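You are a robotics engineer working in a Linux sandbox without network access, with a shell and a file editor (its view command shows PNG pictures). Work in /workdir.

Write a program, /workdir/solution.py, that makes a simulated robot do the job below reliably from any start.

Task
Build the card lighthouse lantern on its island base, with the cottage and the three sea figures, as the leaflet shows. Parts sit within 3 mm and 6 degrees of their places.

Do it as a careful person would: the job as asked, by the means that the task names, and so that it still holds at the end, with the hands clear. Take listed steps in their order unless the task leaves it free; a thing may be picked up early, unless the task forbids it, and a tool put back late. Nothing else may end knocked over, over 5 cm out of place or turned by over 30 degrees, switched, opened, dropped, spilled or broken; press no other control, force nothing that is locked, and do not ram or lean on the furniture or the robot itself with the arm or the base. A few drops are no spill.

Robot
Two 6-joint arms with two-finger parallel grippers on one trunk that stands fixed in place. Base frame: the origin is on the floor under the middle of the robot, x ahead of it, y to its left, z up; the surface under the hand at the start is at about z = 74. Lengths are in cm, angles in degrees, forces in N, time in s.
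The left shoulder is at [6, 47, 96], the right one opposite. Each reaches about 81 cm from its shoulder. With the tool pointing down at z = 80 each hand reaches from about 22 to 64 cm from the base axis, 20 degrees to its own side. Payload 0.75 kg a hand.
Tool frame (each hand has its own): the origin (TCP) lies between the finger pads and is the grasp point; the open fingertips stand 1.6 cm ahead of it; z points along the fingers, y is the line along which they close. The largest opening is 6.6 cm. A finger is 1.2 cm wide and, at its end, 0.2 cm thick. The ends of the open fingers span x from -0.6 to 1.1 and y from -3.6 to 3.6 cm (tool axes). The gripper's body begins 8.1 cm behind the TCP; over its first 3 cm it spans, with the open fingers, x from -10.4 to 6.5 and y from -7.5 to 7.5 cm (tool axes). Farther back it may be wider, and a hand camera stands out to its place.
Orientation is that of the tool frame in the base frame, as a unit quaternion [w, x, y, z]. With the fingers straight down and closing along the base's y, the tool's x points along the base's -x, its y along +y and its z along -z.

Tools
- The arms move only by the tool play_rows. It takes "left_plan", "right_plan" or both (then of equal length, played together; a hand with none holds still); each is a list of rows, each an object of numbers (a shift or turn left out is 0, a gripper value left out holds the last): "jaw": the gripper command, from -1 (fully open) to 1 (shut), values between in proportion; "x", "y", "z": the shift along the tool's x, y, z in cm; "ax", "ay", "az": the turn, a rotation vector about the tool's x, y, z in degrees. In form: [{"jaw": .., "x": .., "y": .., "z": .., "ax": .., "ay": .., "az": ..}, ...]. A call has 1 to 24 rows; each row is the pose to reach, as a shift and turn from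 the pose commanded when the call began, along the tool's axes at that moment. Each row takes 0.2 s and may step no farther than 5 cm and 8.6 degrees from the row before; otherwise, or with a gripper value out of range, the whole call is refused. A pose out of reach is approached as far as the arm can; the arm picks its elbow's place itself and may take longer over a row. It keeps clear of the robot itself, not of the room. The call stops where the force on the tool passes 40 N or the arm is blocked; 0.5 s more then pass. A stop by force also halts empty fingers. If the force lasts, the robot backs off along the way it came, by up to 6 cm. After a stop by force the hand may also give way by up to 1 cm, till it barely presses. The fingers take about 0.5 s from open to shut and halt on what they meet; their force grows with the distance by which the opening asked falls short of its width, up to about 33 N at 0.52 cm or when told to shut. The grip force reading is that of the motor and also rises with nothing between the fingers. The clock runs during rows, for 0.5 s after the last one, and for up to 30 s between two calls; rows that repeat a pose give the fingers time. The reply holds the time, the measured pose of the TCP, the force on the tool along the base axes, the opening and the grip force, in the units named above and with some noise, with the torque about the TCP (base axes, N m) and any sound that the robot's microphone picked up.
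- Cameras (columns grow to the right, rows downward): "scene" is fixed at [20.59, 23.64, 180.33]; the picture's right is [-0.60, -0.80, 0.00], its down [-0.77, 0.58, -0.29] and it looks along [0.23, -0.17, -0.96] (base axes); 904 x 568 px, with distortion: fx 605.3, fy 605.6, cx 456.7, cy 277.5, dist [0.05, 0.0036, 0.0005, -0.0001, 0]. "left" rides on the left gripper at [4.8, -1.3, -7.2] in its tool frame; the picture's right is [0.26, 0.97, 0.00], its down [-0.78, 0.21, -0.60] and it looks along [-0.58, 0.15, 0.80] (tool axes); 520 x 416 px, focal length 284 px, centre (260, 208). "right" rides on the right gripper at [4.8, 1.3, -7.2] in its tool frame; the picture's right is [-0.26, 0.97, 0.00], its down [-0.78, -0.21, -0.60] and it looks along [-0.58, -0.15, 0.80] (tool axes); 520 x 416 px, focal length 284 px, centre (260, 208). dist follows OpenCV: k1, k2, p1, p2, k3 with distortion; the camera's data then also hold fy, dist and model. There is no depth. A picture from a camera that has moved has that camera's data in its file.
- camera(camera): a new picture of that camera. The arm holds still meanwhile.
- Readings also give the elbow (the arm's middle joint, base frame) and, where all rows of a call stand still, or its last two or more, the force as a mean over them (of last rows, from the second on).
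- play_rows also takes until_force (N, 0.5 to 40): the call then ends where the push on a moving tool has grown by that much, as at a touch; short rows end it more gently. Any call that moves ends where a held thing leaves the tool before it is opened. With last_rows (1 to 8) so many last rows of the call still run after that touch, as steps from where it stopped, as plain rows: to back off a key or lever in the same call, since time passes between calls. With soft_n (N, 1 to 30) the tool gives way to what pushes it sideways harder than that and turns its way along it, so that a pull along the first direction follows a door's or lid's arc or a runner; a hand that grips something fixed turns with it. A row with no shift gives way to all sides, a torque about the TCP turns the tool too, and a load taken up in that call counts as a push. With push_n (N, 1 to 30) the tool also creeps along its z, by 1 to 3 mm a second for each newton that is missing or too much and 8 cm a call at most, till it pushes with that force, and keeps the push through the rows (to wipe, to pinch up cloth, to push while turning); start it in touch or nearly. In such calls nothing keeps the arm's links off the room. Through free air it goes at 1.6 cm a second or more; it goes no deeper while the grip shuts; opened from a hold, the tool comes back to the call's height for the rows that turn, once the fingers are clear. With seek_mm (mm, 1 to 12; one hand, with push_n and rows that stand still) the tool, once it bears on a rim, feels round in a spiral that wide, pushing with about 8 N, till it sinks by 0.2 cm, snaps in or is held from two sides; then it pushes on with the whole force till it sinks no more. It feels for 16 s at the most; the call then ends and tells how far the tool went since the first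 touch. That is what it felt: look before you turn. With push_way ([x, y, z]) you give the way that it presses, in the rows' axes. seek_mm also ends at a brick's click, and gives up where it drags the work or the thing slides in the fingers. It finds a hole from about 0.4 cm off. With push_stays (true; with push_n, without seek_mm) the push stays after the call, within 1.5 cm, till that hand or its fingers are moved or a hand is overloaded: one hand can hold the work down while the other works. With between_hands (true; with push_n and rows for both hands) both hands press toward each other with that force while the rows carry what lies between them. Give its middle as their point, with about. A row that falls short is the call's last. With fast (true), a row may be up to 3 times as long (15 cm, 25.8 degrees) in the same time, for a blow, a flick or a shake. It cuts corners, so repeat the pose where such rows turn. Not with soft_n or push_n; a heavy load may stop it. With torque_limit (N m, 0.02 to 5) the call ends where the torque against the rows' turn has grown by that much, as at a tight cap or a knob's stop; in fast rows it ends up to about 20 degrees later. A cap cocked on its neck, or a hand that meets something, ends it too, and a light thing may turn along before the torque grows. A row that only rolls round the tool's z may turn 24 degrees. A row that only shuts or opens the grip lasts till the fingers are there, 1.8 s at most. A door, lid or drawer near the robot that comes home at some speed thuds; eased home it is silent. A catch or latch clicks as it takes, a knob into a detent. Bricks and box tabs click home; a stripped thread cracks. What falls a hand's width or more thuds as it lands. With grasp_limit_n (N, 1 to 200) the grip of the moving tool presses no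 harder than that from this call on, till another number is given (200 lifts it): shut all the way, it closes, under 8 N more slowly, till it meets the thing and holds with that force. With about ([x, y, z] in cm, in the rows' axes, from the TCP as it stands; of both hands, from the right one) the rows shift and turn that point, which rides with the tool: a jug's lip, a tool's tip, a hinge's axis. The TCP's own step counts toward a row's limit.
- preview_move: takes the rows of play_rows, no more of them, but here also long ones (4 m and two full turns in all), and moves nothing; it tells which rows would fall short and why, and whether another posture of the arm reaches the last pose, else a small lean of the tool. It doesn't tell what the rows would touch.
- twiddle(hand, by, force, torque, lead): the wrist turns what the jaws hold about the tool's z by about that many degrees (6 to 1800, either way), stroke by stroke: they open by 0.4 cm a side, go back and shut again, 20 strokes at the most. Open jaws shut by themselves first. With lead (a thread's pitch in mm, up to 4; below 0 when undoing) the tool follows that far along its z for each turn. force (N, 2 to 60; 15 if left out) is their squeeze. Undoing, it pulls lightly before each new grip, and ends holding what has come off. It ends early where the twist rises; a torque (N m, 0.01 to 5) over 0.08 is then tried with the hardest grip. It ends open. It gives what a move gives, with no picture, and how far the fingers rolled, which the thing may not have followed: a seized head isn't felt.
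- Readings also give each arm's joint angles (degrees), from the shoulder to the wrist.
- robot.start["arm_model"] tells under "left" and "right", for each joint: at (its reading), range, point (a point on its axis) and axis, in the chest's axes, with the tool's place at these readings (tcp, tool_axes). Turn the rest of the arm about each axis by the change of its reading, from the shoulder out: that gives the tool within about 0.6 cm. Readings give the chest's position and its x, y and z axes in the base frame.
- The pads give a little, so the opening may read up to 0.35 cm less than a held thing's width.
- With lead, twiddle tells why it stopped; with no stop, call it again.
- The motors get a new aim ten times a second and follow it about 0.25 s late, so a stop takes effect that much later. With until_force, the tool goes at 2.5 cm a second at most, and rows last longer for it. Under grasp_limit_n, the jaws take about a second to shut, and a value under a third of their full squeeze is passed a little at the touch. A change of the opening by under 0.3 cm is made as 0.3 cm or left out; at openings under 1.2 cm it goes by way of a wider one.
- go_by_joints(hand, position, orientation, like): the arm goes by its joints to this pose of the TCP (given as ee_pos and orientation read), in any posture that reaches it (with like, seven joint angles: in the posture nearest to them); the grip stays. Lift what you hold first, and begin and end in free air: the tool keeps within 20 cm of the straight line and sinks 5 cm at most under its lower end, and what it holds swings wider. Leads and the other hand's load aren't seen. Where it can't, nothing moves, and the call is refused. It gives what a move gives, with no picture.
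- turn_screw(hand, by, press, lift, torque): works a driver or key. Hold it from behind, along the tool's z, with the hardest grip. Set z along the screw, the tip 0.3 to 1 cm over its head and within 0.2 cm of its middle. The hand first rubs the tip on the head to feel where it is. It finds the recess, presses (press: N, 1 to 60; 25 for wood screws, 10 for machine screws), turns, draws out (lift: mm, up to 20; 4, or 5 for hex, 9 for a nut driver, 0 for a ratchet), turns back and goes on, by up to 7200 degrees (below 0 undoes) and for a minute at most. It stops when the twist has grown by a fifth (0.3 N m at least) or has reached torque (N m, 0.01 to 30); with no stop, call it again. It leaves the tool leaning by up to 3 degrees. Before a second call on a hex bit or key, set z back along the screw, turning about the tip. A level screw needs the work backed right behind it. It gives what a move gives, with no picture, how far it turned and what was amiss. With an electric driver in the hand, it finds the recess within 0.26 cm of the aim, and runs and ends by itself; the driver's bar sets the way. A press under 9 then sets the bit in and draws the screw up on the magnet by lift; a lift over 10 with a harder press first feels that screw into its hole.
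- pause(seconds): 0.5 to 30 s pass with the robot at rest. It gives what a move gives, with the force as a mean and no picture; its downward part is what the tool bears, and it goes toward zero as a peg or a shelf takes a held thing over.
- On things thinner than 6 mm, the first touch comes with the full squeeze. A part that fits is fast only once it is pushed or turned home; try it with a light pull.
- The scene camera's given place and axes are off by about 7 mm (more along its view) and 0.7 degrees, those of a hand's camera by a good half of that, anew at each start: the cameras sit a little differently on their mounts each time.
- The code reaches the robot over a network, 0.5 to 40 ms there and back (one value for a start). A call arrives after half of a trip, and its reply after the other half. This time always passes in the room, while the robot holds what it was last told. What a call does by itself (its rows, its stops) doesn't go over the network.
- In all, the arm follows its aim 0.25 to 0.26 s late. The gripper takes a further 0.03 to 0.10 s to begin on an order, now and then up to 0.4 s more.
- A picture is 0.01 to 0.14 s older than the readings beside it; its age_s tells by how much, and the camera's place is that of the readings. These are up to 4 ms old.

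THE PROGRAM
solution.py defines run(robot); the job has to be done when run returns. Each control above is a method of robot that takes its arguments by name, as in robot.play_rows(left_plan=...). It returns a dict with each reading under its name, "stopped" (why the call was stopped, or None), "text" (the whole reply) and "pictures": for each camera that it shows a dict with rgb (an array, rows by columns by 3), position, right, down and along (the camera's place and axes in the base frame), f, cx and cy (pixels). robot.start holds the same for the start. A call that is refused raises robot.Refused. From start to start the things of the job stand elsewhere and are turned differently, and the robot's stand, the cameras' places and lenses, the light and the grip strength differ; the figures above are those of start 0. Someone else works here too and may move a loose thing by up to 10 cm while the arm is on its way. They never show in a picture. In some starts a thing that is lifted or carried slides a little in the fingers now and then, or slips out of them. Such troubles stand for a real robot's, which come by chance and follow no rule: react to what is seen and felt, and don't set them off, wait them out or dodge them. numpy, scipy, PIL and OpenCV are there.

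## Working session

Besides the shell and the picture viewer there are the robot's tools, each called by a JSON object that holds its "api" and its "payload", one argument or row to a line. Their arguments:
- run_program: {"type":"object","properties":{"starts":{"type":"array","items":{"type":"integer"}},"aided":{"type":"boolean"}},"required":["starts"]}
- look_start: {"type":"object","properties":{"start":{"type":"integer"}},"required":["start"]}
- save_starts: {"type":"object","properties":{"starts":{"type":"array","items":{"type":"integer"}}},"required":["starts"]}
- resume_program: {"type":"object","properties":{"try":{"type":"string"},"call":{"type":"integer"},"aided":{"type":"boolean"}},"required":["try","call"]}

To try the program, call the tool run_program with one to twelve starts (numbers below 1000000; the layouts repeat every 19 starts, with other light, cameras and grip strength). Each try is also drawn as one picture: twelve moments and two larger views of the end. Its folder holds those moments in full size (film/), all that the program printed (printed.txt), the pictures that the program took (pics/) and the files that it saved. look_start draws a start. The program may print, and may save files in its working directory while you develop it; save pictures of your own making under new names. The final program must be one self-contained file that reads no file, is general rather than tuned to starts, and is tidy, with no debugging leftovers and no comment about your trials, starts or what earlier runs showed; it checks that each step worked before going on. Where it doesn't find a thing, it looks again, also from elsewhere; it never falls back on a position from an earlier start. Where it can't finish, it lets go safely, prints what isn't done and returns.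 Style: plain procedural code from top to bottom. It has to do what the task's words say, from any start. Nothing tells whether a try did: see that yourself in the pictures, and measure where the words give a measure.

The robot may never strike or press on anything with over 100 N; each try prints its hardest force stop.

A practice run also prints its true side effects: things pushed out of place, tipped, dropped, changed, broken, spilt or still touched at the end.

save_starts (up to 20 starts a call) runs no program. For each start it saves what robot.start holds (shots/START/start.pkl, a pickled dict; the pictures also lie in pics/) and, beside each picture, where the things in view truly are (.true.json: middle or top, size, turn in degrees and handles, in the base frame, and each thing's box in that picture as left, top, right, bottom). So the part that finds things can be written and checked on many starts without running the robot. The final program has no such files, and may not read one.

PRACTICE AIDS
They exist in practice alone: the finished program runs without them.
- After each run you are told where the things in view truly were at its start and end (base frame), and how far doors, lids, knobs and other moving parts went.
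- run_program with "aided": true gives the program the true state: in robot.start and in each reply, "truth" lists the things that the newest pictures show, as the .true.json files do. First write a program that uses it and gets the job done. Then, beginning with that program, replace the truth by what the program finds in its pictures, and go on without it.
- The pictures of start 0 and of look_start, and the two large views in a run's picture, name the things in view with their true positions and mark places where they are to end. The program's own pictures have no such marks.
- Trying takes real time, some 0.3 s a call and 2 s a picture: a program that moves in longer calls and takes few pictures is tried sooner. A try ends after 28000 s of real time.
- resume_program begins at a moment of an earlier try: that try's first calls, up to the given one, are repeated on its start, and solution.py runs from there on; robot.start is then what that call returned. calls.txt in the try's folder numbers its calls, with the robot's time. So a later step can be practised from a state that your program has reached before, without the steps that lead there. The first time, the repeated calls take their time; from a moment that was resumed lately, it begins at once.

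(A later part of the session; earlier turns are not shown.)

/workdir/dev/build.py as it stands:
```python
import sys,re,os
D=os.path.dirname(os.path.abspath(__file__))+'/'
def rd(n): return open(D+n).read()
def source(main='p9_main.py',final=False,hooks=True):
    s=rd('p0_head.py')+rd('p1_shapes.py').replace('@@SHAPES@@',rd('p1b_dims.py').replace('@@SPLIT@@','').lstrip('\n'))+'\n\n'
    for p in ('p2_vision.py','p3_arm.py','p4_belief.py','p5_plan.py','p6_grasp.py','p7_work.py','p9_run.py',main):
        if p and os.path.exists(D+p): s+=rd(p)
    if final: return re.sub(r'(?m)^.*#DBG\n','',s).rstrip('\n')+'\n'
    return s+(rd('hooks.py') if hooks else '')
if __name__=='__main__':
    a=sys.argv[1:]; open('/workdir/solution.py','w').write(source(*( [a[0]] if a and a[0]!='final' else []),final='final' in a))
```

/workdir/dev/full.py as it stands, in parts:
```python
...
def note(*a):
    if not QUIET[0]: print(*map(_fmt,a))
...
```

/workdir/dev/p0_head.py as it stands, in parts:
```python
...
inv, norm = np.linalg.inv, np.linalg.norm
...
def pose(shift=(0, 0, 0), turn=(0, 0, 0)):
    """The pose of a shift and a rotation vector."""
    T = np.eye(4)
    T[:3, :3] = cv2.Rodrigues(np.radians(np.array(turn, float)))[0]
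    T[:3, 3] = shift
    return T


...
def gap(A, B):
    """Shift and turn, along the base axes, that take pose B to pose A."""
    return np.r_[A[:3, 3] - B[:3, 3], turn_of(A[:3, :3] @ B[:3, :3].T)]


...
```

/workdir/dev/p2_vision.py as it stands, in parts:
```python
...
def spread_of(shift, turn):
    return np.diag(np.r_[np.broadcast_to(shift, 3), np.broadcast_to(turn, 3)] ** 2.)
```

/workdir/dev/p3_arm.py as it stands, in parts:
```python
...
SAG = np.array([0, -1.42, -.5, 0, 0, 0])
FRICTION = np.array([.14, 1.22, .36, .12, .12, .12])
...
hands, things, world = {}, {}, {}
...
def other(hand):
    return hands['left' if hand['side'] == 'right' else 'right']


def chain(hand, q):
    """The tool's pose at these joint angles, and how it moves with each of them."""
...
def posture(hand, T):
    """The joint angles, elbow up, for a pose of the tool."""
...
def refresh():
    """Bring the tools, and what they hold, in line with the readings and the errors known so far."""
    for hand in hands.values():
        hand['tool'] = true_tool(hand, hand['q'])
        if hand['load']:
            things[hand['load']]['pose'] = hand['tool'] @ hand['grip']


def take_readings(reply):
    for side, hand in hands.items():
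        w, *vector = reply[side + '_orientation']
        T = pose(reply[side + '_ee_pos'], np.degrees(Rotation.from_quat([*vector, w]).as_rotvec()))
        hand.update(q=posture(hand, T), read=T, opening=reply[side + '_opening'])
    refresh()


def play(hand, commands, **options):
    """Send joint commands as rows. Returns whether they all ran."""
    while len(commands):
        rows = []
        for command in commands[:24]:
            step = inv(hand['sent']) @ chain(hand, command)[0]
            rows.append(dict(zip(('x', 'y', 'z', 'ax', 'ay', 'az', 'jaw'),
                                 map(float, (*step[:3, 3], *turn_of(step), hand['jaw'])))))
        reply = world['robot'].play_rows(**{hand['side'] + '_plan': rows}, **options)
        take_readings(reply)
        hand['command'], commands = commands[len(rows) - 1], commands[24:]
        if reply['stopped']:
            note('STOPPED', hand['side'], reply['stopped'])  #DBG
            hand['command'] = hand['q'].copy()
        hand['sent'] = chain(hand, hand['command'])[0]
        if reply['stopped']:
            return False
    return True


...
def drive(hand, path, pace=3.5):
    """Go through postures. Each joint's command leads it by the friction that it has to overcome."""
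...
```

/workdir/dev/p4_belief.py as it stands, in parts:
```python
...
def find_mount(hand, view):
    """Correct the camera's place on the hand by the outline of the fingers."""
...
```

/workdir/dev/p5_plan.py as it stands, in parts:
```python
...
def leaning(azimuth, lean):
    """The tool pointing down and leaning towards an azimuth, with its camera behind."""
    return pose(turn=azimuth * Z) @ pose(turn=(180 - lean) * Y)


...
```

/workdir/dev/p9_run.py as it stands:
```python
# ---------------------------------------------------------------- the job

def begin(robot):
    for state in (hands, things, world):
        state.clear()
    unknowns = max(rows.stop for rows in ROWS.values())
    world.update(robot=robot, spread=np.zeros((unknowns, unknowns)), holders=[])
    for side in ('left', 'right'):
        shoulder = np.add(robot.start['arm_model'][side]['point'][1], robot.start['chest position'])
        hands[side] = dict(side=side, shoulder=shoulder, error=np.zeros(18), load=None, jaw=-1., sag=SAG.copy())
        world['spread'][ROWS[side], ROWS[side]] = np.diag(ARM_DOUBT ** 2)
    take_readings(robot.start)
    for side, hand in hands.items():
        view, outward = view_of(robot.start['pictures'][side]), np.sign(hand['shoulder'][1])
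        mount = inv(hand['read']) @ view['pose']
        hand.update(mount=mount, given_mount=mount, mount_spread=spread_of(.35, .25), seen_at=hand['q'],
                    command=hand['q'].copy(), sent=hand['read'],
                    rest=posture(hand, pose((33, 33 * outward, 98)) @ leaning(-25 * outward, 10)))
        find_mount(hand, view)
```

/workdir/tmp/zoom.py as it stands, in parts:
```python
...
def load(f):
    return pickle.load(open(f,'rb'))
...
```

View /workdir/tmp/a.png

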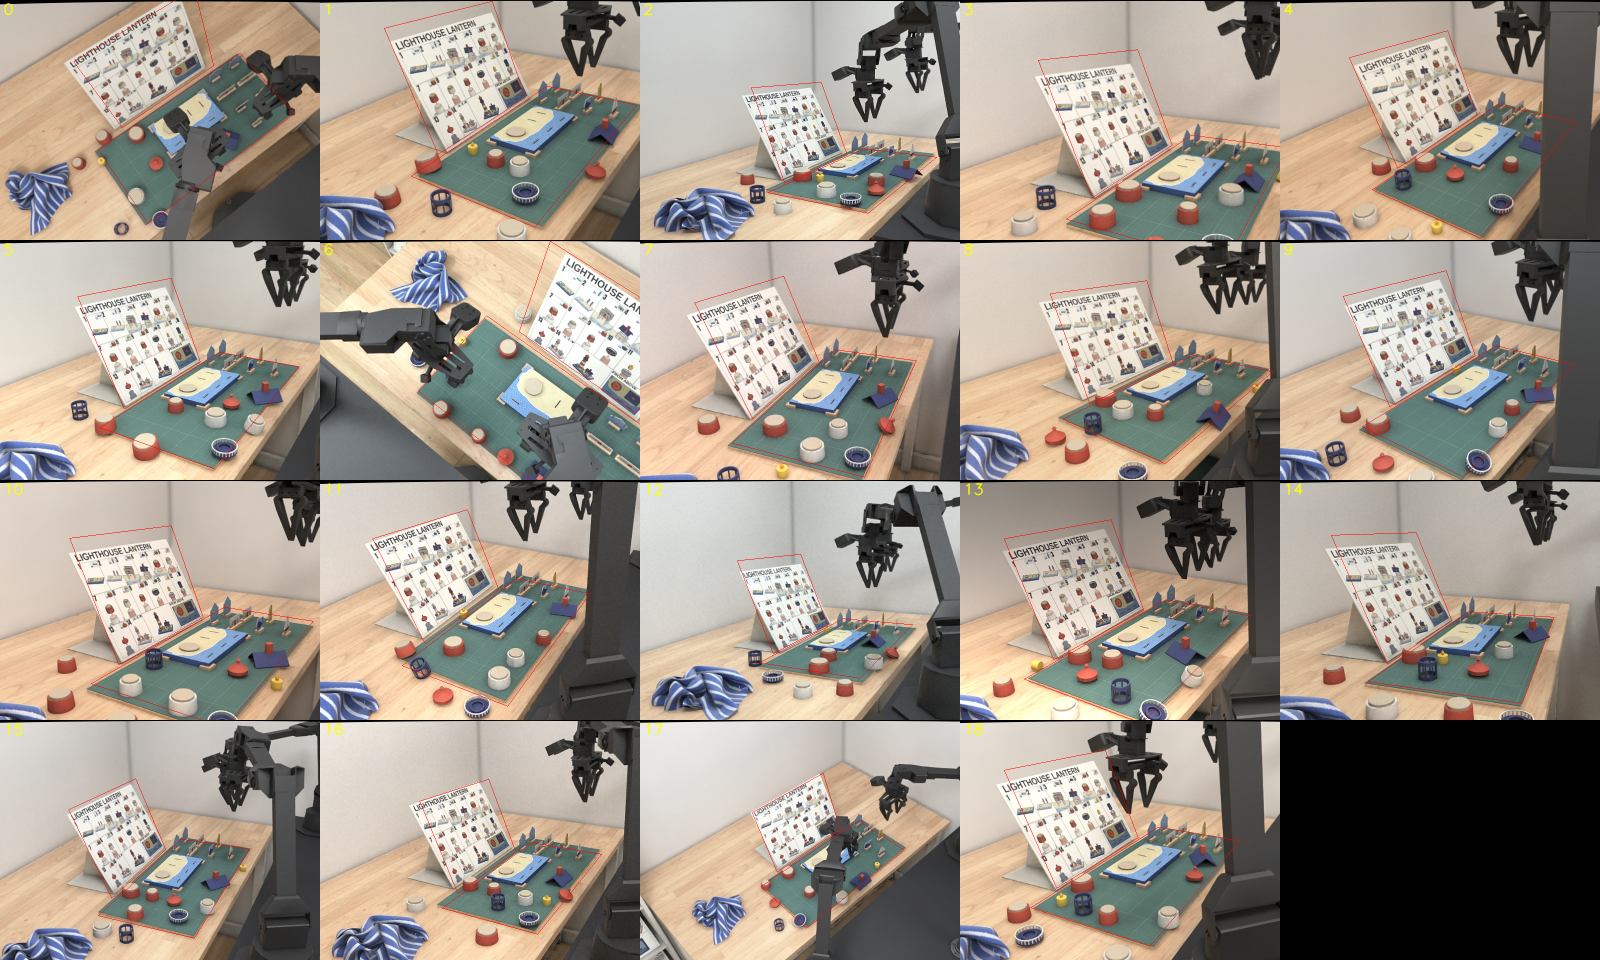

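```bash
cd /workdir; sed -i 's/^LEAFLET = .*/LEAFLET = dict(x=13.6, y0=-21.3, y1=21.3, dx=12.4, z0=-.8, z1=26.5)/' dev/p1b_dims.py
cat > dev/m_rep.py <<'E'
def run(robot):
    begin(robot)
    out = []
    for side, T in (('right', pose((54, 0, 90)) @ leaning(0, 38)), ('right', pose((54, -3, 90)) @ leaning(90, 40)), ('left', pose((54, 4, 90)) @ leaning(-40, 35))):
        hand = hands[side]
        if norm(other(hand)['q'] - other(hand)['rest']) > 8: drive(other(hand), [other(hand)['rest']])
        g = posture(hand, T)
        drive(hand, [g + [0, -4, 0, 0, 0, 0], g])
        for label, way, amp, n in (('all e-', [1, 1, -1, 1, 1, 1], 1.5, 2), ('all e+', [1, 1, 1, 1, 1, 1], 1.5, 2), ('big e-', [1, 1, -1, 0, 0, 0], 1.5, 2),
                                   ('all e- slow', [1, 1, -1, 1, 1, 1], 1.5, 8), ('big e- slow', [1, 1, -1, 0, 0, 0], 1., 8), ('all e- w-', [1, 1, -1, 1, -1, 1], 1.5, 4), ('sh only', [0, 1, 0, 0, 0, 0], 1., 4)):
            way = np.array(way, float); res = []
            for k in range(7):
                back = g + SAG - way * (amp + FRICTION)
                end = g + SAG + way * FRICTION
                cmds = [(hand['command'] + back) / 2, back, back] + list(np.linspace(end - way * amp, end, n + 1))
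                play(hand, cmds)
                res.append(np.r_[hand['q'] - g, hand['read'][:3, 3] - T[:3, 3]])
            res = np.array(res); out.append((side, label, res))
            note(side, label, 'mean', res[1:].mean(0), 'sd', res[1:].std(0))
    _pk.dump(out, open('out.pk', 'wb'))
E
python dev/build.py m_rep.py
```

```text
(no output)
```

{"api": "run_program", "payload": {
  "starts": [14],
  "aided": true
}}

```text
start 14: the program ran to its end; ended at 339 s after 152 calls; force stops 0; side effects: none; picture: runs/009_start14/film.png
truly, at the start (base frame, cm): widest tower drum middle [60.1, 16.2, 76.5], turned 164.0 degrees; wide tower drum middle [54.5, 39.8, 75.6], turned 10.0 degrees; medium tower drum middle [41.5, 37.1, 75.6], turned 4.0 degrees; narrow tower drum middle [40.5, 6.6, 76.5], turned 151.0 degrees; narrowest tower drum middle [71.8, 30.3, 75.6], turned 115.0 degrees; tower gallery middle [31.6, 37.3, 75.0], turned -112.0 degrees; battery tea light middle [53.0, 15.9, 76.4], turned -40.0 degrees; lantern glazing middle [52.8, 24.7, 76.9], turned 101.0 degrees; lantern dome middle [43.2, 19.7, 76.8], turned -100.0 degrees; cottage gable middle [60.5, -21.0, 78.5], turned -90.0 degrees; cottage gable middle [60.5, -30.5, 78.5], turned -90.0 degrees; cottage wall middle [53.0, -20.4, 76.9], turned -90.0 degrees; cottage wall middle [53.0, -30.4, 76.9], turned -90.0 degrees; cottage roof middle [35.9, -10.5, 77.4], turned -120.0 degrees; whale figure middle [45.0, -21.1, 77.2], turned -90.0 degrees; seahorse figure middle [45.0, -30.5, 78.1], turned -90.0 degrees
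truly, at the end (base frame, cm): widest tower drum middle [60.1, 16.2, 76.5], turned 164.0 degrees; wide tower drum middle [54.5, 39.8, 75.6], turned 10.0 degrees; medium tower drum middle [41.5, 37.1, 75.6], turned 4.0 degrees; narrow tower drum middle [40.5, 6.6, 76.5], turned 151.0 degrees; narrowest tower drum middle [71.8, 30.3, 75.6], turned 115.0 degrees; tower gallery middle [31.6, 37.3, 75.0], turned -112.0 degrees; battery tea light middle [53.0, 15.9, 76.4], turned -40.0 degrees; lantern glazing middle [52.8, 24.7, 76.9], turned 101.0 degrees; lantern dome middle [43.2, 19.7, 76.8], turned -100.0 degrees; cottage gable middle [60.5, -21.0, 78.5], turned -90.0 degrees; cottage gable middle [60.5, -30.5, 78.5], turned -90.0 degrees; cottage wall middle [53.0, -20.4, 76.9], turned -90.0 degrees; cottage wall middle [53.0, -30.4, 76.9], turned -90.0 degrees; cottage roof middle [35.9, -10.5, 77.4], turned -120.0 degrees; whale figure middle [45.0, -21.1, 77.2], turned -90.0 degrees; seahorse figure middle [45.0, -30.5, 78.1], turned -90.0 degrees
solution.py:560: RuntimeWarning: divide by zero encountered in scalar divide
  cell = np.clip(movers[0]['shape']['radius'] * view['f'] / norm(pivot - view['pose'][:3, 3]) / 12, 2.5, 6)
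```

```bash
cd /workdir; cut -d' ' -f2- runs/009_start14/log.txt
```

```text
mount left 0.85 [-0.25 0.34 0.74 -0.02 0.17 0.03]
mount right 0.96 [-0.04 0.27 -0.06 0.11 0.08 -0.16]
right all e- mean [0.02 0.15 -1.81 0.15 0.59 -0.48 0.15 0.24 0.92] sd [0.10 0.17 0.54 0.12 0.23 0.26 0.10 0.05 0.21]
right all e+ mean [0.03 0.70 -1.88 0.23 0.96 -0.56 0.05 0.12 0.27] sd [0.08 0.65 1.62 0.19 0.70 0.53 0.15 0.10 0.36]
right big e- mean [0.01 0.49 -2.32 0.14 0.98 -0.48 0.16 0.19 0.81] sd [0.03 0.47 0.96 0.13 0.43 0.29 0.03 0.08 0.05]
right all e- slow mean [-0.03 0.48 -2.36 0.19 0.95 -0.56 0.19 0.19 0.85] sd [0.03 0.17 0.36 0.13 0.23 0.14 0.04 0.01 0.08]
right big e- slow mean [0.03 1.09 -3.04 0.17 1.28 -0.55 0.17 0.22 0.55] sd [0.03 0.34 0.99 0.05 0.58 0.31 0.04 0.04 0.45]
right all e- w- mean [0.02 0.42 -2.24 0.11 0.81 -0.35 0.17 0.23 0.87] sd [0.03 0.59 1.05 0.16 0.46 0.31 0.06 0.07 0.12]
right sh only mean [0.03 0.52 -1.85 0.21 0.74 -0.41 0.09 0.19 0.49] sd [0.05 0.47 0.81 0.11 0.51 0.24 0.05 0.06 0.32]
right all e- mean [0.03 -0.15 -1.02 -0.14 0.12 0.14 0.25 0.17 0.79] sd [0.09 0.20 0.38 0.17 0.10 0.15 0.04 0.09 0.04]
right all e+ mean [-0.03 -0.03 -1.37 -0.23 0.46 0.27 0.28 0.13 0.84] sd [0.07 0.37 0.70 0.23 0.29 0.38 0.06 0.09 0.08]
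right big e- mean [0.03 -0.10 -1.31 -0.28 0.52 0.57 0.21 0.15 0.86] sd [0.07 0.18 0.28 0.06 0.13 0.11 0.08 0.04 0.06]
right all e- slow mean [0.01 -0.13 -1.20 -0.32 0.32 0.38 0.27 0.13 0.83] sd [0.05 0.21 0.38 0.26 0.28 0.16 0.03 0.03 0.04]
right big e- slow mean [0.02 -0.12 -1.36 -0.34 0.48 0.48 0.25 0.15 0.91] sd [0.07 0.12 0.27 0.21 0.15 0.26 0.04 0.04 0.06]
right all e- w- mean [0.03 -0.25 -1.05 -0.42 0.51 0.34 0.17 0.08 0.84] sd [0.06 0.20 0.33 0.16 0.32 0.21 0.04 0.03 0.11]
right sh only mean [-0.06 -0.30 -0.91 0.04 0.30 -0.03 0.22 0.11 0.90] sd [0.02 0.11 0.34 0.14 0.19 0.17 0.05 0.04 0.22]
left all e- mean [0.02 -0.52 -0.84 -0.47 0.41 0.17 0.16 -0.26 1.10] sd [0.09 0.15 0.27 0.23 0.21 0.32 0.04 0.07 0.06]
left all e+ mean [-0.06 -0.75 -0.63 -0.23 0.32 -0.05 0.10 -0.26 1.22] sd [0.10 0.22 0.45 0.24 0.35 0.33 0.04 0.12 0.07]
left big e- mean [0.02 -0.49 -0.88 -0.26 0.49 0.16 0.19 -0.21 1.07] sd [0.07 0.15 0.28 0.13 0.20 0.13 0.04 0.08 0.05]
left all e- slow mean [0.05 -0.71 -0.53 -0.43 0.28 0.24 0.13 -0.17 1.11] sd [0.06 0.07 0.15 0.21 0.15 0.27 0.02 0.03 0.02]
left big e- slow mean [0.01 -0.56 -0.88 -0.32 0.51 0.20 0.17 -0.23 1.14] sd [0.05 0.08 0.09 0.14 0.17 0.15 0.04 0.02 0.07]
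left all e- w- mean [-0.01 -0.65 -0.61 -0.27 0.32 0.05 0.12 -0.21 1.10] sd [0.07 0.14 0.25 0.24 0.20 0.23 0.09 0.03 0.04]
left sh only mean [-0.04 -0.74 -0.66 -0.16 0.29 0.00 0.14 -0.24 1.24] sd [0.04 0.13 0.16 0.22 0.16 0.32 0.07 0.05 0.22]
END
```

```bash
cd /workdir; head -30 runs/007_start14/calls.txt | cut -c1-200; tail -60 runs/007_start14/solution.py | cut -c1-220; python - <<'E'
import pickle,numpy as np
for s in range(19):
    r=pickle.load(open(f'shots/{s}/start.pkl','rb'))
    print(s,r['left_ee_pos'],r['left_orientation'],r['right_ee_pos'],r['right_orientation'],r['left_joint angles'])
print(r['text'])
E
```

```text
1 1.7 s go_by_joints
2 2.4 s play_rows
3 3.1 s play_rows
4 3.9 s play_rows
5 4.6 s play_rows
6 5.3 s play_rows
7 6.0 s play_rows
8 6.8 s play_rows
9 7.5 s play_rows
10 8.2 s play_rows
11 8.9 s play_rows
12 9.6 s play_rows
13 10.4 s play_rows
14 11.1 s play_rows
15 11.8 s play_rows
16 12.5 s play_rows
17 13.2 s play_rows
18 14.0 s play_rows
19 14.7 s play_rows
20 15.4 s play_rows
21 16.1 s play_rows
22 16.8 s play_rows
23 17.6 s play_rows
24 18.3 s play_rows
25 19.0 s play_rows
26 19.7 s play_rows
27 20.4 s play_rows
28 21.1 s play_rows
29 21.9 s play_rows
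30 22.6 s play_rows


def nudged(T, step):
    """Pose T after a shift and a turn about its own origin, both along the base axes."""
    return pose(T[:3, 3] + step[:3], step[3:]) @ pose(-T[:3, 3]) @ T


def unit(v):
    return v / (norm(v, axis=-1, keepdims=True) + 1e-12)


def angle(a, b):
    return np.degrees(np.arctan2(norm(np.cross(a, b)), np.dot(a, b)))


def swing(a, b):
    """The shortest rotation vector from direction a to direction b."""
    return unit(np.cross(a, b)) * angle(a, b)


def heading(v):
    return np.degrees(np.arctan2(v[1], v[0]))


LINKS = ((0, 0, 0), (0, 0, 0), (5.95, 0, 30), (0, 0, 30), (0, 0, 0), (0, 0, 0))
HAND = 19.98
def chain(shoulder, q):
    T, axes, points = pose(shoulder), [], []
    for link, axis, turn in zip(LINKS, (Z, Y, Y, Z, Y, Z), q):
        T = T @ pose(link, turn * axis)
        axes.append(T[:3, :3] @ axis); points.append(T[:3, 3])
    return T @ pose(HAND * Z)
def posture(shoulder, T):
    w = T[:3, 3] - HAND * T[:3, 2] - shoulder
    d, a, b = norm(w), np.hypot(5.95, 30), 30
    slope = angle(Z, w)
    upper = slope - np.degrees(np.arccos(np.clip((a * a + d * d - b * b) / (2 * a * d),-1,1))) - heading((30, 5.95))
    fore = slope + np.degrees(np.arccos(np.clip((b * b + d * d - a * a) / (2 * b * d),-1,1)))
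    R = (pose(turn=heading(w) * Z) @ pose(turn=fore * Y))[:3, :3].T @ T[:3, :3]
    return np.array([heading(w), upper, fore - upper, heading(R[:, 2]), angle(Z, R[:, 2]), heading((-R[2, 0], R[2, 1]))])
def tool_of(r,h):
    q=r[h+'_orientation']; T=pose(r[h+'_ee_pos']); T[:3,:3]=Rotation.from_quat([*q[1:],q[0]]).as_matrix(); return T
def run(robot):
    import pickle
    log=[]
    for h,S,T in (('right',np.array([6,-47,96.]),pose((54,-8,90),0*Z)@pose(turn=-45*Y)@pose(turn=180*Y)),):
        qu=Rotation.from_matrix(T[:3,:3]).as_quat()
        r=robot.go_by_joints(hand=h,position=T[:3,3].tolist(),orientation=[qu[3],*qu[:3]]); C=T; c=posture(S,T); c0=c.copy()
        def step(cs,tag):
            nonlocal C
            rows=[]
            for c in cs:
                D=inv(C)@chain(S,c); rows.append(dict(zip(('x','y','z','ax','ay','az'),map(float,np.r_[D[:3,3],turn_of(D)]))))
            r=robot.play_rows(**{h+'_plan':rows}); C=chain(S,c); M=tool_of(r,h)
            log.append((tag,c-c0,np.array(r[h+'_joint angles'])[[0,1,3,4,5,6]]-c0,posture(S,M)-c0,gap(M,T)))
        c0[1]-=.8; c0[2]-=.3; step([c0],-2)
        for k in range(15): step([c0],-1)
        for j,a in enumerate((.05,.25,.12,.1,.1)):
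            for s in [*range(1,10),*range(8,-10,-1),*range(-8,1)]: step([c0+s*a*np.eye(6)[j]],j)
    pickle.dump(log,open('log.pk','wb'))
0 [33.29, 12.11, 103.42] [-0.004, 0.001, 1.0, 0.005] [33.17, -12.43, 103.7] [-0.003, 0.0, 1.0, -0.005] [52.0, 17.3, 0.0, 71.7, 0.0, 91.8, 51.9]
1 [32.97, 12.86, 101.54] [-0.004, 0.0, 1.0, 0.004] [31.51, -16.14, 107.56] [-0.003, -0.001, 1.0, -0.004] [51.6, 15.6, 0.0, 77.8, 0.1, 87.3, 51.5]
2 [39.42, 14.04, 96.25] [-0.003, 0.001, 1.0, 0.004] [32.89, -13.11, 102.57] [-0.003, -0.001, 1.0, -0.004] [44.6, 23.8, 0.0, 75.5, -0.1, 81.4, 44.5]
3 [33.07, 12.76, 104.37] [-0.004, 0.0, 1.0, 0.006] [40.19, -20.28, 100.24] [-0.004, -0.002, 1.0, -0.003] [51.7, 16.0, 0.0, 71.8, 0.0, 93.1, 51.7]
4 [27.65, 8.83, 107.52] [-0.003, 0.0, 1.0, 0.005] [29.88, -19.01, 109.28] [-0.003, -0.001, 1.0, -0.003] [60.4, 17.0, 0.0, 64.2, 0.0, 99.5, 60.4]
5 [27.07, 10.53, 106.67] [-0.003, 0.001, 1.0, 0.005] [32.03, -15.02, 102.15] [-0.003, -0.001, 1.0, -0.003] [60.0, 12.9, 0.0, 71.9, 0.0, 95.9, 59.9]
6 [33.18, 12.27, 103.43] [-0.005, 0.0, 1.0, 0.005] [31.19, -16.74, 108.17] [-0.003, -0.001, 1.0, -0.004] [51.9, 16.9, 0.0, 72.3, 0.1, 91.7, 51.8]
7 [32.41, 14.34, 102.44] [-0.003, 0.0, 1.0, 0.005] [37.57, -18.27, 101.12] [-0.005, 0.0, 1.0, -0.003] [51.1, 12.5, 0.0, 80.5, 0.0, 87.7, 51.0]
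8 [34.56, 7.51, 101.98] [-0.004, 0.0, 1.0, 0.005] [37.34, -18.78, 100.17] [-0.004, -0.001, 1.0, -0.004] [54.1, 27.4, 0.0, 58.6, 0.1, 94.8, 54.0]
9 [27.44, 9.45, 106.45] [-0.003, 0.0, 1.0, 0.005] [35.54, -22.09, 104.21] [-0.004, 0.0, 1.0, -0.004] [60.3, 15.3, 0.0, 68.7, 0.1, 96.7, 60.2]
10 [27.18, 10.16, 107.31] [-0.004, 0.001, 1.0, 0.006] [31.77, -15.58, 104.11] [-0.004, -0.001, 1.0, -0.004] [60.1, 13.9, 0.0, 69.2, 0.0, 97.7, 60.0]
11 [31.47, 16.32, 107.92] [-0.003, 0.0, 1.0, 0.005] [27.0, -10.58, 107.48] [-0.003, -0.001, 1.0, -0.005] [50.3, 8.4, 0.0, 75.7, -0.1, 96.6, 50.2]
12 [35.16, 3.97, 99.27] [-0.004, 0.001, 1.0, 0.006] [42.58, -36.0, 100.03] [-0.004, 0.0, 1.0, -0.003] [55.9, 35.8, 0.0, 49.5, 0.0, 95.5, 55.7]
13 [33.32, 12.11, 100.52] [-0.003, -0.001, 1.0, 0.005] [38.72, -15.69, 96.3] [-0.004, -0.002, 1.0, -0.004] [52.0, 17.5, 0.0, 76.9, 0.0, 86.4, 52.0]
14 [33.01, 12.75, 103.82] [-0.004, 0.0, 1.0, 0.004] [34.8, -23.23, 103.51] [-0.003, 0.0, 1.0, -0.004] [51.7, 15.8, 0.0, 73.1, 0.1, 91.8, 51.7]
15 [28.18, 7.13, 107.64] [-0.004, 0.0, 1.0, 0.006] [38.85, -23.9, 99.17] [-0.004, -0.001, 1.0, -0.004] [60.9, 21.4, 0.0, 57.3, 0.0, 102.1, 60.9]
16 [26.36, 12.18, 108.39] [-0.003, 0.0, 1.0, 0.006] [33.4, -11.78, 105.36] [-0.003, -0.001, 1.0, -0.004] [59.7, 9.5, 0.0, 73.3, 0.0, 98.0, 59.6]
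17 [34.69, 6.84, 96.18] [-0.004, 0.001, 1.0, 0.006] [30.93, -17.32, 108.54] [-0.002, 0.0, 1.0, -0.004] [54.4, 29.2, 0.0, 66.9, 0.0, 84.8, 54.3]
18 [37.63, 18.2, 99.86] [-0.004, -0.001, 1.0, 0.004] [31.72, -15.81, 105.73] [-0.004, 0.0, 1.0, -0.005] [42.3, 14.4, 0.0, 82.8, 0.0, 83.5, 42.3]
t: 0.0
left_ee_pos: [37.63, 18.2, 99.86]
left_orientation: [-0.004, -0.001, 1.0, 0.004]
left_ft_force: [0.7, -0.5, 0.1]
left_torque: [-0.03, -0.01, 0.02]
left_opening: 6.6
left_gripper_force: 0.1
left_joint angles: [42.3, 14.4, 0.0, 82.8, 0.0, 83.5, 42.3]
left_elbow: [15.8, 38.1, 123.59]
right_ee_pos: [31.72, -15.81, 105.73]
right_orientation: [-0.004, 0.0, 1.0, -0.005]
right_ft_force: [-0.2, 0.2, 0.4]
right_torque: [-0.01, 0.03, 0.02]
right_opening: 6.6
right_gripper_force: 0.1
right_joint angles: [50.5, 9.2, 0.0, 78.8, 0.0, 92.6, 50.4]
right_elbow: [12.81, -38.8, 124.7]
chest position: [0.0, 0.01, 96.01]
chest axes: [[1.0, 0.0, 0.0], [0.0, 1.0, 0.0], [0.0, 0.0, 1.0]]
```

```bash
cd /workdir; cat > tmp/k4.py <<'E'
import sys; sys.path.insert(0,'/workdir/dev')
from full import *
r=load('shots/0/start.pkl')
for s in ('left','right'): print({k:np.round(v,2).tolist() for k,v in r['arm_model'][s].items() if k in('at','axis','range')})
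for side,sg in (('left',[-1,1,1,-1,1,-1]),('right',[1,1,1,1,1,1])):
    E=[]
    for f in glob.glob('shots/*/start.pkl')+glob.glob('runs/005_start14/[pc]*.pkl'):
        r=load(f)
        if 'pic' in r: r=[v for v in r.values() if isinstance(v,dict) and 'left_ee_pos' in v]; r=r[0] if r else None
        if not r: continue
        h=dict(shoulder=np.array([6,47 if side=='left' else -47,96.]))
        w,*v=r[side+'_orientation']; T=pose(r[side+'_ee_pos'],np.degrees(Rotation.from_quat([*v,w]).as_rotvec()))
        q=np.array(r[side+'_joint angles'])[[0,1,3,4,5,6]]*sg
        E.append(np.r_[posture(h,T)-q,gap(T,chain(h,q)[0])])
    E=np.array(E); print(side,len(E),'\n',E.mean(0),'\n',E.std(0))
print([ (np.add(load(f)['arm_model']['left']['point'][1],load(f)['chest position'])) for f in glob.glob('shots/*/start.pkl')[:6]])
L=load('runs/007_start14/log.pk'); A=np.array([l[2] for l in L if l[0]==-1]); print(A.std(0)); print(np.array([l[3] for l in L if l[0]==-1]).std(0),np.array([l[4] for l in L if l[0]==-1]).std(0))
E
python tmp/k4.py
```

```text
{'at': [52.0, 17.25, 0.0, 71.74, -0.01, 91.83, 51.88], 'range': [[-175.0, 175.0], [-104.0, 70.0], [0.0, 0.0], [2.0, 178.0], [-175.0, 175.0], [-105.0, 126.0], [-175.0, 175.0]], 'axis': [[0.0, 0.0, -1.0], [0.79, 0.62, 0.0], [0.0, 0.0, 0.0], [0.79, 0.62, 0.0], [-0.62, 0.79, -0.02], [0.79, 0.62, 0.0], [0.01, -0.01, 1.0]]}
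{'at': [51.85, 16.52, 0.0, 72.33, -0.02, 91.93, 51.8], 'range': [[-175.0, 175.0], [-104.0, 70.0], [0.0, 0.0], [2.0, 178.0], [-175.0, 175.0], [-105.0, 126.0], [-175.0, 175.0]], 'axis': [[0.0, 0.0, 1.0], [-0.79, 0.62, 0.0], [0.0, 0.0, 0.0], [-0.79, 0.62, 0.0], [0.62, 0.79, 0.02], [-0.79, 0.62, -0.0], [-0.01, -0.01, -1.0]]}
left 79 
 [ 0.02 -0.01  0.02 -0.06 -0.02  0.01  0.02 -0.    0.01 -0.06 -0.    0.04] 
 [0.04 0.05 0.07 0.11 0.08 0.1  0.03 0.02 0.04 0.07 0.06 0.06]
right 79 
 [ 0.   -0.01  0.02  0.04 -0.02 -0.01  0.    0.01  0.    0.04 -0.   -0.01] 
 [0.03 0.04 0.06 0.09 0.08 0.09 0.02 0.02 0.03 0.06 0.09 0.06]
[array([ 6.  , 47.  , 96.01]), array([ 6.01, 47.  , 96.  ]), array([ 6.  , 47.01, 95.99]), array([ 5.99, 47.  , 96.02]), array([ 5.99, 47.01, 96.  ]), array([ 6.  , 47.01, 96.01])]
[0.04 0.05 0.   0.05 0.05 0.03]
[0.02 0.04 0.05 0.09 0.08 0.1 ] [0.01 0.02 0.03 0.03 0.06 0.07]
```

```bash
cd /workdir; python - <<'E'
import re
s=open('dev/p3_arm.py').read()
old=s[s.index("def take_readings(reply):"):s.index("def play(hand")]
new='''def take_readings(reply):
    """Merge the readings of the joints with the finer ones of the tool's place."""
    for side, hand in hands.items():
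        mirror = -np.sign(hand['shoulder'][1])
        q = np.delete(reply[side + '_joint angles'], 2) * [mirror, 1, 1, mirror, 1, mirror]
        w, *vector = reply[side + '_orientation']
        T = pose(reply[side + '_ee_pos'], np.degrees(Rotation.from_quat([*vector, w]).as_rotvec()))
        reached, J = chain(hand, q)
        q += J.T @ np.linalg.solve(J @ J.T + spread_of(.25, 1.6), gap(T, reached))
        hand.update(q=q, opening=reply[side + '_opening'])
    refresh()


def align(hand, q):
    """Go to a posture by the joints, so that the commanded pose, from which rows count, is known again."""
    hand['command'] = q + hand['sag']
    hand['sent'] = chain(hand, hand['command'])[0]
    take_readings(world['robot'].go_by_joints(
        hand=hand['side'], position=hand['sent'][:3, 3].tolist(),
        orientation=np.roll(Rotation.from_matrix(hand['sent'][:3, :3]).as_quat(), 1).tolist()))


'''
s=s.replace(old,new); open('dev/p3_arm.py','w').write(s)
s=open('dev/p9_run.py').read()
s=s.replace("mount = inv(hand['read']) @ view['pose']","mount = inv(hand['tool']) @ view['pose']").replace("                    command=hand['q'].copy(), sent=hand['read'],\n","")
s=s.replace("        find_mount(hand, view)\n","        find_mount(hand, view)\n    for hand in hands.values():\n        align(hand, hand['q'])\n")
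open('dev/p9_run.py','w').write(s)
s=open('dev/p2_vision.py').read()
s=s.replace("view['f'] / norm(pivot - view['pose'][:3, 3]) / 12, 2.5, 6)","view['f'] / max(norm(pivot - view['pose'][:3, 3]), 1) / 12, 2.5, 6)")
open('dev/p2_vision.py','w').write(s)
s=open('dev/m_rep.py').read()
s=s.replace("hand['read'][:3, 3]","hand['tool'][:3, 3]")
open('dev/m_rep.py','w').write(s)
E
python dev/build.py m_rep.py
```

```text
(no output)
```

{"api": "run_program", "payload": {
  "starts": [14],
  "aided": true
}}

```text
start 14: the program ran to its end; ended at 341 s after 154 calls; force stops 0; side effects: none; picture: runs/010_start14/film.png
truly, at the start (base frame, cm): widest tower drum middle [60.1, 16.2, 76.5], turned 164.0 degrees; wide tower drum middle [54.5, 39.8, 75.6], turned 10.0 degrees; medium tower drum middle [41.5, 37.1, 75.6], turned 4.0 degrees; narrow tower drum middle [40.5, 6.6, 76.5], turned 151.0 degrees; narrowest tower drum middle [71.8, 30.3, 75.6], turned 115.0 degrees; tower gallery middle [31.6, 37.3, 75.0], turned -112.0 degrees; battery tea light middle [53.0, 15.9, 76.4], turned -40.0 degrees; lantern glazing middle [52.8, 24.7, 76.9], turned 101.0 degrees; lantern dome middle [43.2, 19.7, 76.8], turned -100.0 degrees; cottage gable middle [60.5, -21.0, 78.5], turned -90.0 degrees; cottage gable middle [60.5, -30.5, 78.5], turned -90.0 degrees; cottage wall middle [53.0, -20.4, 76.9], turned -90.0 degrees; cottage wall middle [53.0, -30.4, 76.9], turned -90.0 degrees; cottage roof middle [35.9, -10.5, 77.4], turned -120.0 degrees; whale figure middle [45.0, -21.1, 77.2], turned -90.0 degrees; seahorse figure middle [45.0, -30.5, 78.1], turned -90.0 degrees
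truly, at the end (base frame, cm): widest tower drum middle [60.1, 16.2, 76.5], turned 164.0 degrees; wide tower drum middle [54.5, 39.8, 75.6], turned 10.0 degrees; medium tower drum middle [41.5, 37.1, 75.6], turned 4.0 degrees; narrow tower drum middle [40.5, 6.6, 76.5], turned 151.0 degrees; narrowest tower drum middle [71.8, 30.3, 75.6], turned 115.0 degrees; tower gallery middle [31.6, 37.3, 75.0], turned -112.0 degrees; battery tea light middle [53.0, 15.9, 76.4], turned -40.0 degrees; lantern glazing middle [52.8, 24.7, 76.9], turned 101.0 degrees; lantern dome middle [43.2, 19.7, 76.8], turned -100.0 degrees; cottage gable middle [60.5, -21.0, 78.5], turned -90.0 degrees; cottage gable middle [60.5, -30.5, 78.5], turned -90.0 degrees; cottage wall middle [53.0, -20.4, 76.9], turned -90.0 degrees; cottage wall middle [53.0, -30.4, 76.9], turned -90.0 degrees; cottage roof middle [35.9, -10.5, 77.4], turned -120.0 degrees; whale figure middle [45.0, -21.1, 77.2], turned -90.0 degrees; seahorse figure middle [45.0, -30.5, 78.1], turned -90.0 degrees
```

```bash
cd /workdir; cut -d' ' -f2- runs/010_start14/log.txt; head -3 runs/010_start14/calls.txt
```

```text
mount left 0.85 [-0.25 0.35 0.75 0.02 0.14 0.02]
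mount right 0.96 [-0.05 0.27 -0.06 0.13 0.02 -0.19]
right all e- mean [0.03 0.29 -0.20 0.18 -0.07 -0.09 -0.04 0.09 -0.23] sd [0.06 0.44 0.71 0.17 0.48 0.29 0.06 0.06 0.18]
right all e+ mean [0.06 0.76 -0.25 0.17 0.24 -0.12 -0.14 -0.00 -0.77] sd [0.06 0.57 1.21 0.13 0.54 0.42 0.12 0.11 0.21]
right big e- mean [0.01 0.39 -0.08 0.19 -0.04 0.03 -0.06 0.04 -0.43] sd [0.06 0.31 0.60 0.08 0.26 0.24 0.06 0.05 0.05]
right all e- slow mean [0.03 0.47 -0.24 0.19 0.02 0.03 -0.06 0.06 -0.42] sd [0.06 0.22 0.36 0.18 0.18 0.12 0.05 0.03 0.05]
right big e- slow mean [0.02 0.91 -1.09 0.27 0.51 -0.21 -0.03 0.07 -0.45] sd [0.03 0.16 0.74 0.08 0.51 0.21 0.04 0.03 0.31]
right all e- w- mean [0.02 0.36 -0.18 0.15 0.04 0.07 -0.05 0.03 -0.34] sd [0.08 0.27 0.52 0.16 0.22 0.19 0.07 0.07 0.11]
right sh only mean [0.03 0.54 -0.04 0.20 0.01 0.01 -0.10 0.02 -0.63] sd [0.01 0.37 0.73 0.05 0.39 0.21 0.05 0.06 0.23]
right all e- mean [0.08 0.38 -0.13 -0.38 -0.17 -0.09 0.04 -0.00 -0.40] sd [0.07 0.28 0.57 0.25 0.26 0.29 0.04 0.08 0.08]
right all e+ mean [0.03 0.33 -0.06 -0.25 -0.06 -0.07 0.01 -0.03 -0.37] sd [0.05 0.34 0.71 0.14 0.28 0.32 0.09 0.09 0.18]
right big e- mean [0.09 0.33 -0.18 -0.35 0.07 0.21 -0.03 0.01 -0.33] sd [0.08 0.37 0.61 0.17 0.25 0.24 0.10 0.05 0.07]
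right all e- slow mean [0.06 0.39 -0.34 -0.46 0.09 0.21 0.04 -0.02 -0.31] sd [0.06 0.12 0.26 0.15 0.22 0.11 0.04 0.02 0.10]
right big e- slow mean [0.07 0.28 -0.24 -0.38 0.10 0.14 0.00 -0.01 -0.24] sd [0.03 0.15 0.25 0.09 0.19 0.17 0.06 0.02 0.09]
right all e- w- mean [0.06 0.22 0.01 -0.48 0.16 -0.01 -0.07 -0.09 -0.35] sd [0.04 0.13 0.20 0.15 0.19 0.20 0.04 0.04 0.08]
right sh only mean [-0.02 0.21 -0.01 -0.16 -0.02 -0.21 0.02 -0.06 -0.25] sd [0.01 0.15 0.18 0.17 0.09 0.23 0.04 0.05 0.13]
left all e- mean [0.02 0.29 -0.19 -0.14 0.15 -0.09 -0.00 -0.01 -0.23] sd [0.03 0.08 0.21 0.15 0.16 0.18 0.03 0.04 0.06]
left all e+ mean [0.00 0.10 -0.12 -0.13 0.09 -0.05 -0.01 -0.03 -0.05] sd [0.09 0.14 0.29 0.09 0.20 0.21 0.04 0.10 0.08]
left big e- mean [0.10 0.31 -0.15 -0.20 0.18 0.33 0.03 0.07 -0.27] sd [0.06 0.05 0.11 0.13 0.11 0.13 0.03 0.05 0.03]
left all e- slow mean [0.02 0.11 0.16 0.05 -0.04 -0.13 -0.03 0.07 -0.23] sd [0.02 0.10 0.17 0.08 0.13 0.05 0.01 0.04 0.05]
left big e- slow mean [0.05 0.28 -0.31 -0.23 0.40 0.26 0.00 0.02 -0.18] sd [0.02 0.10 0.18 0.08 0.14 0.05 0.04 0.03 0.02]
left all e- w- mean [-0.03 0.21 -0.01 0.07 0.27 -0.19 -0.08 0.05 -0.28] sd [0.06 0.14 0.21 0.13 0.19 0.23 0.06 0.04 0.06]
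left sh only mean [-0.01 0.10 -0.08 0.11 0.03 -0.21 0.02 0.00 -0.06] sd [0.02 0.10 0.09 0.12 0.12 0.12 0.03 0.06 0.15]
END
1 1.3 s go_by_joints
2 2.0 s go_by_joints
3 4.0 s play_rows
```

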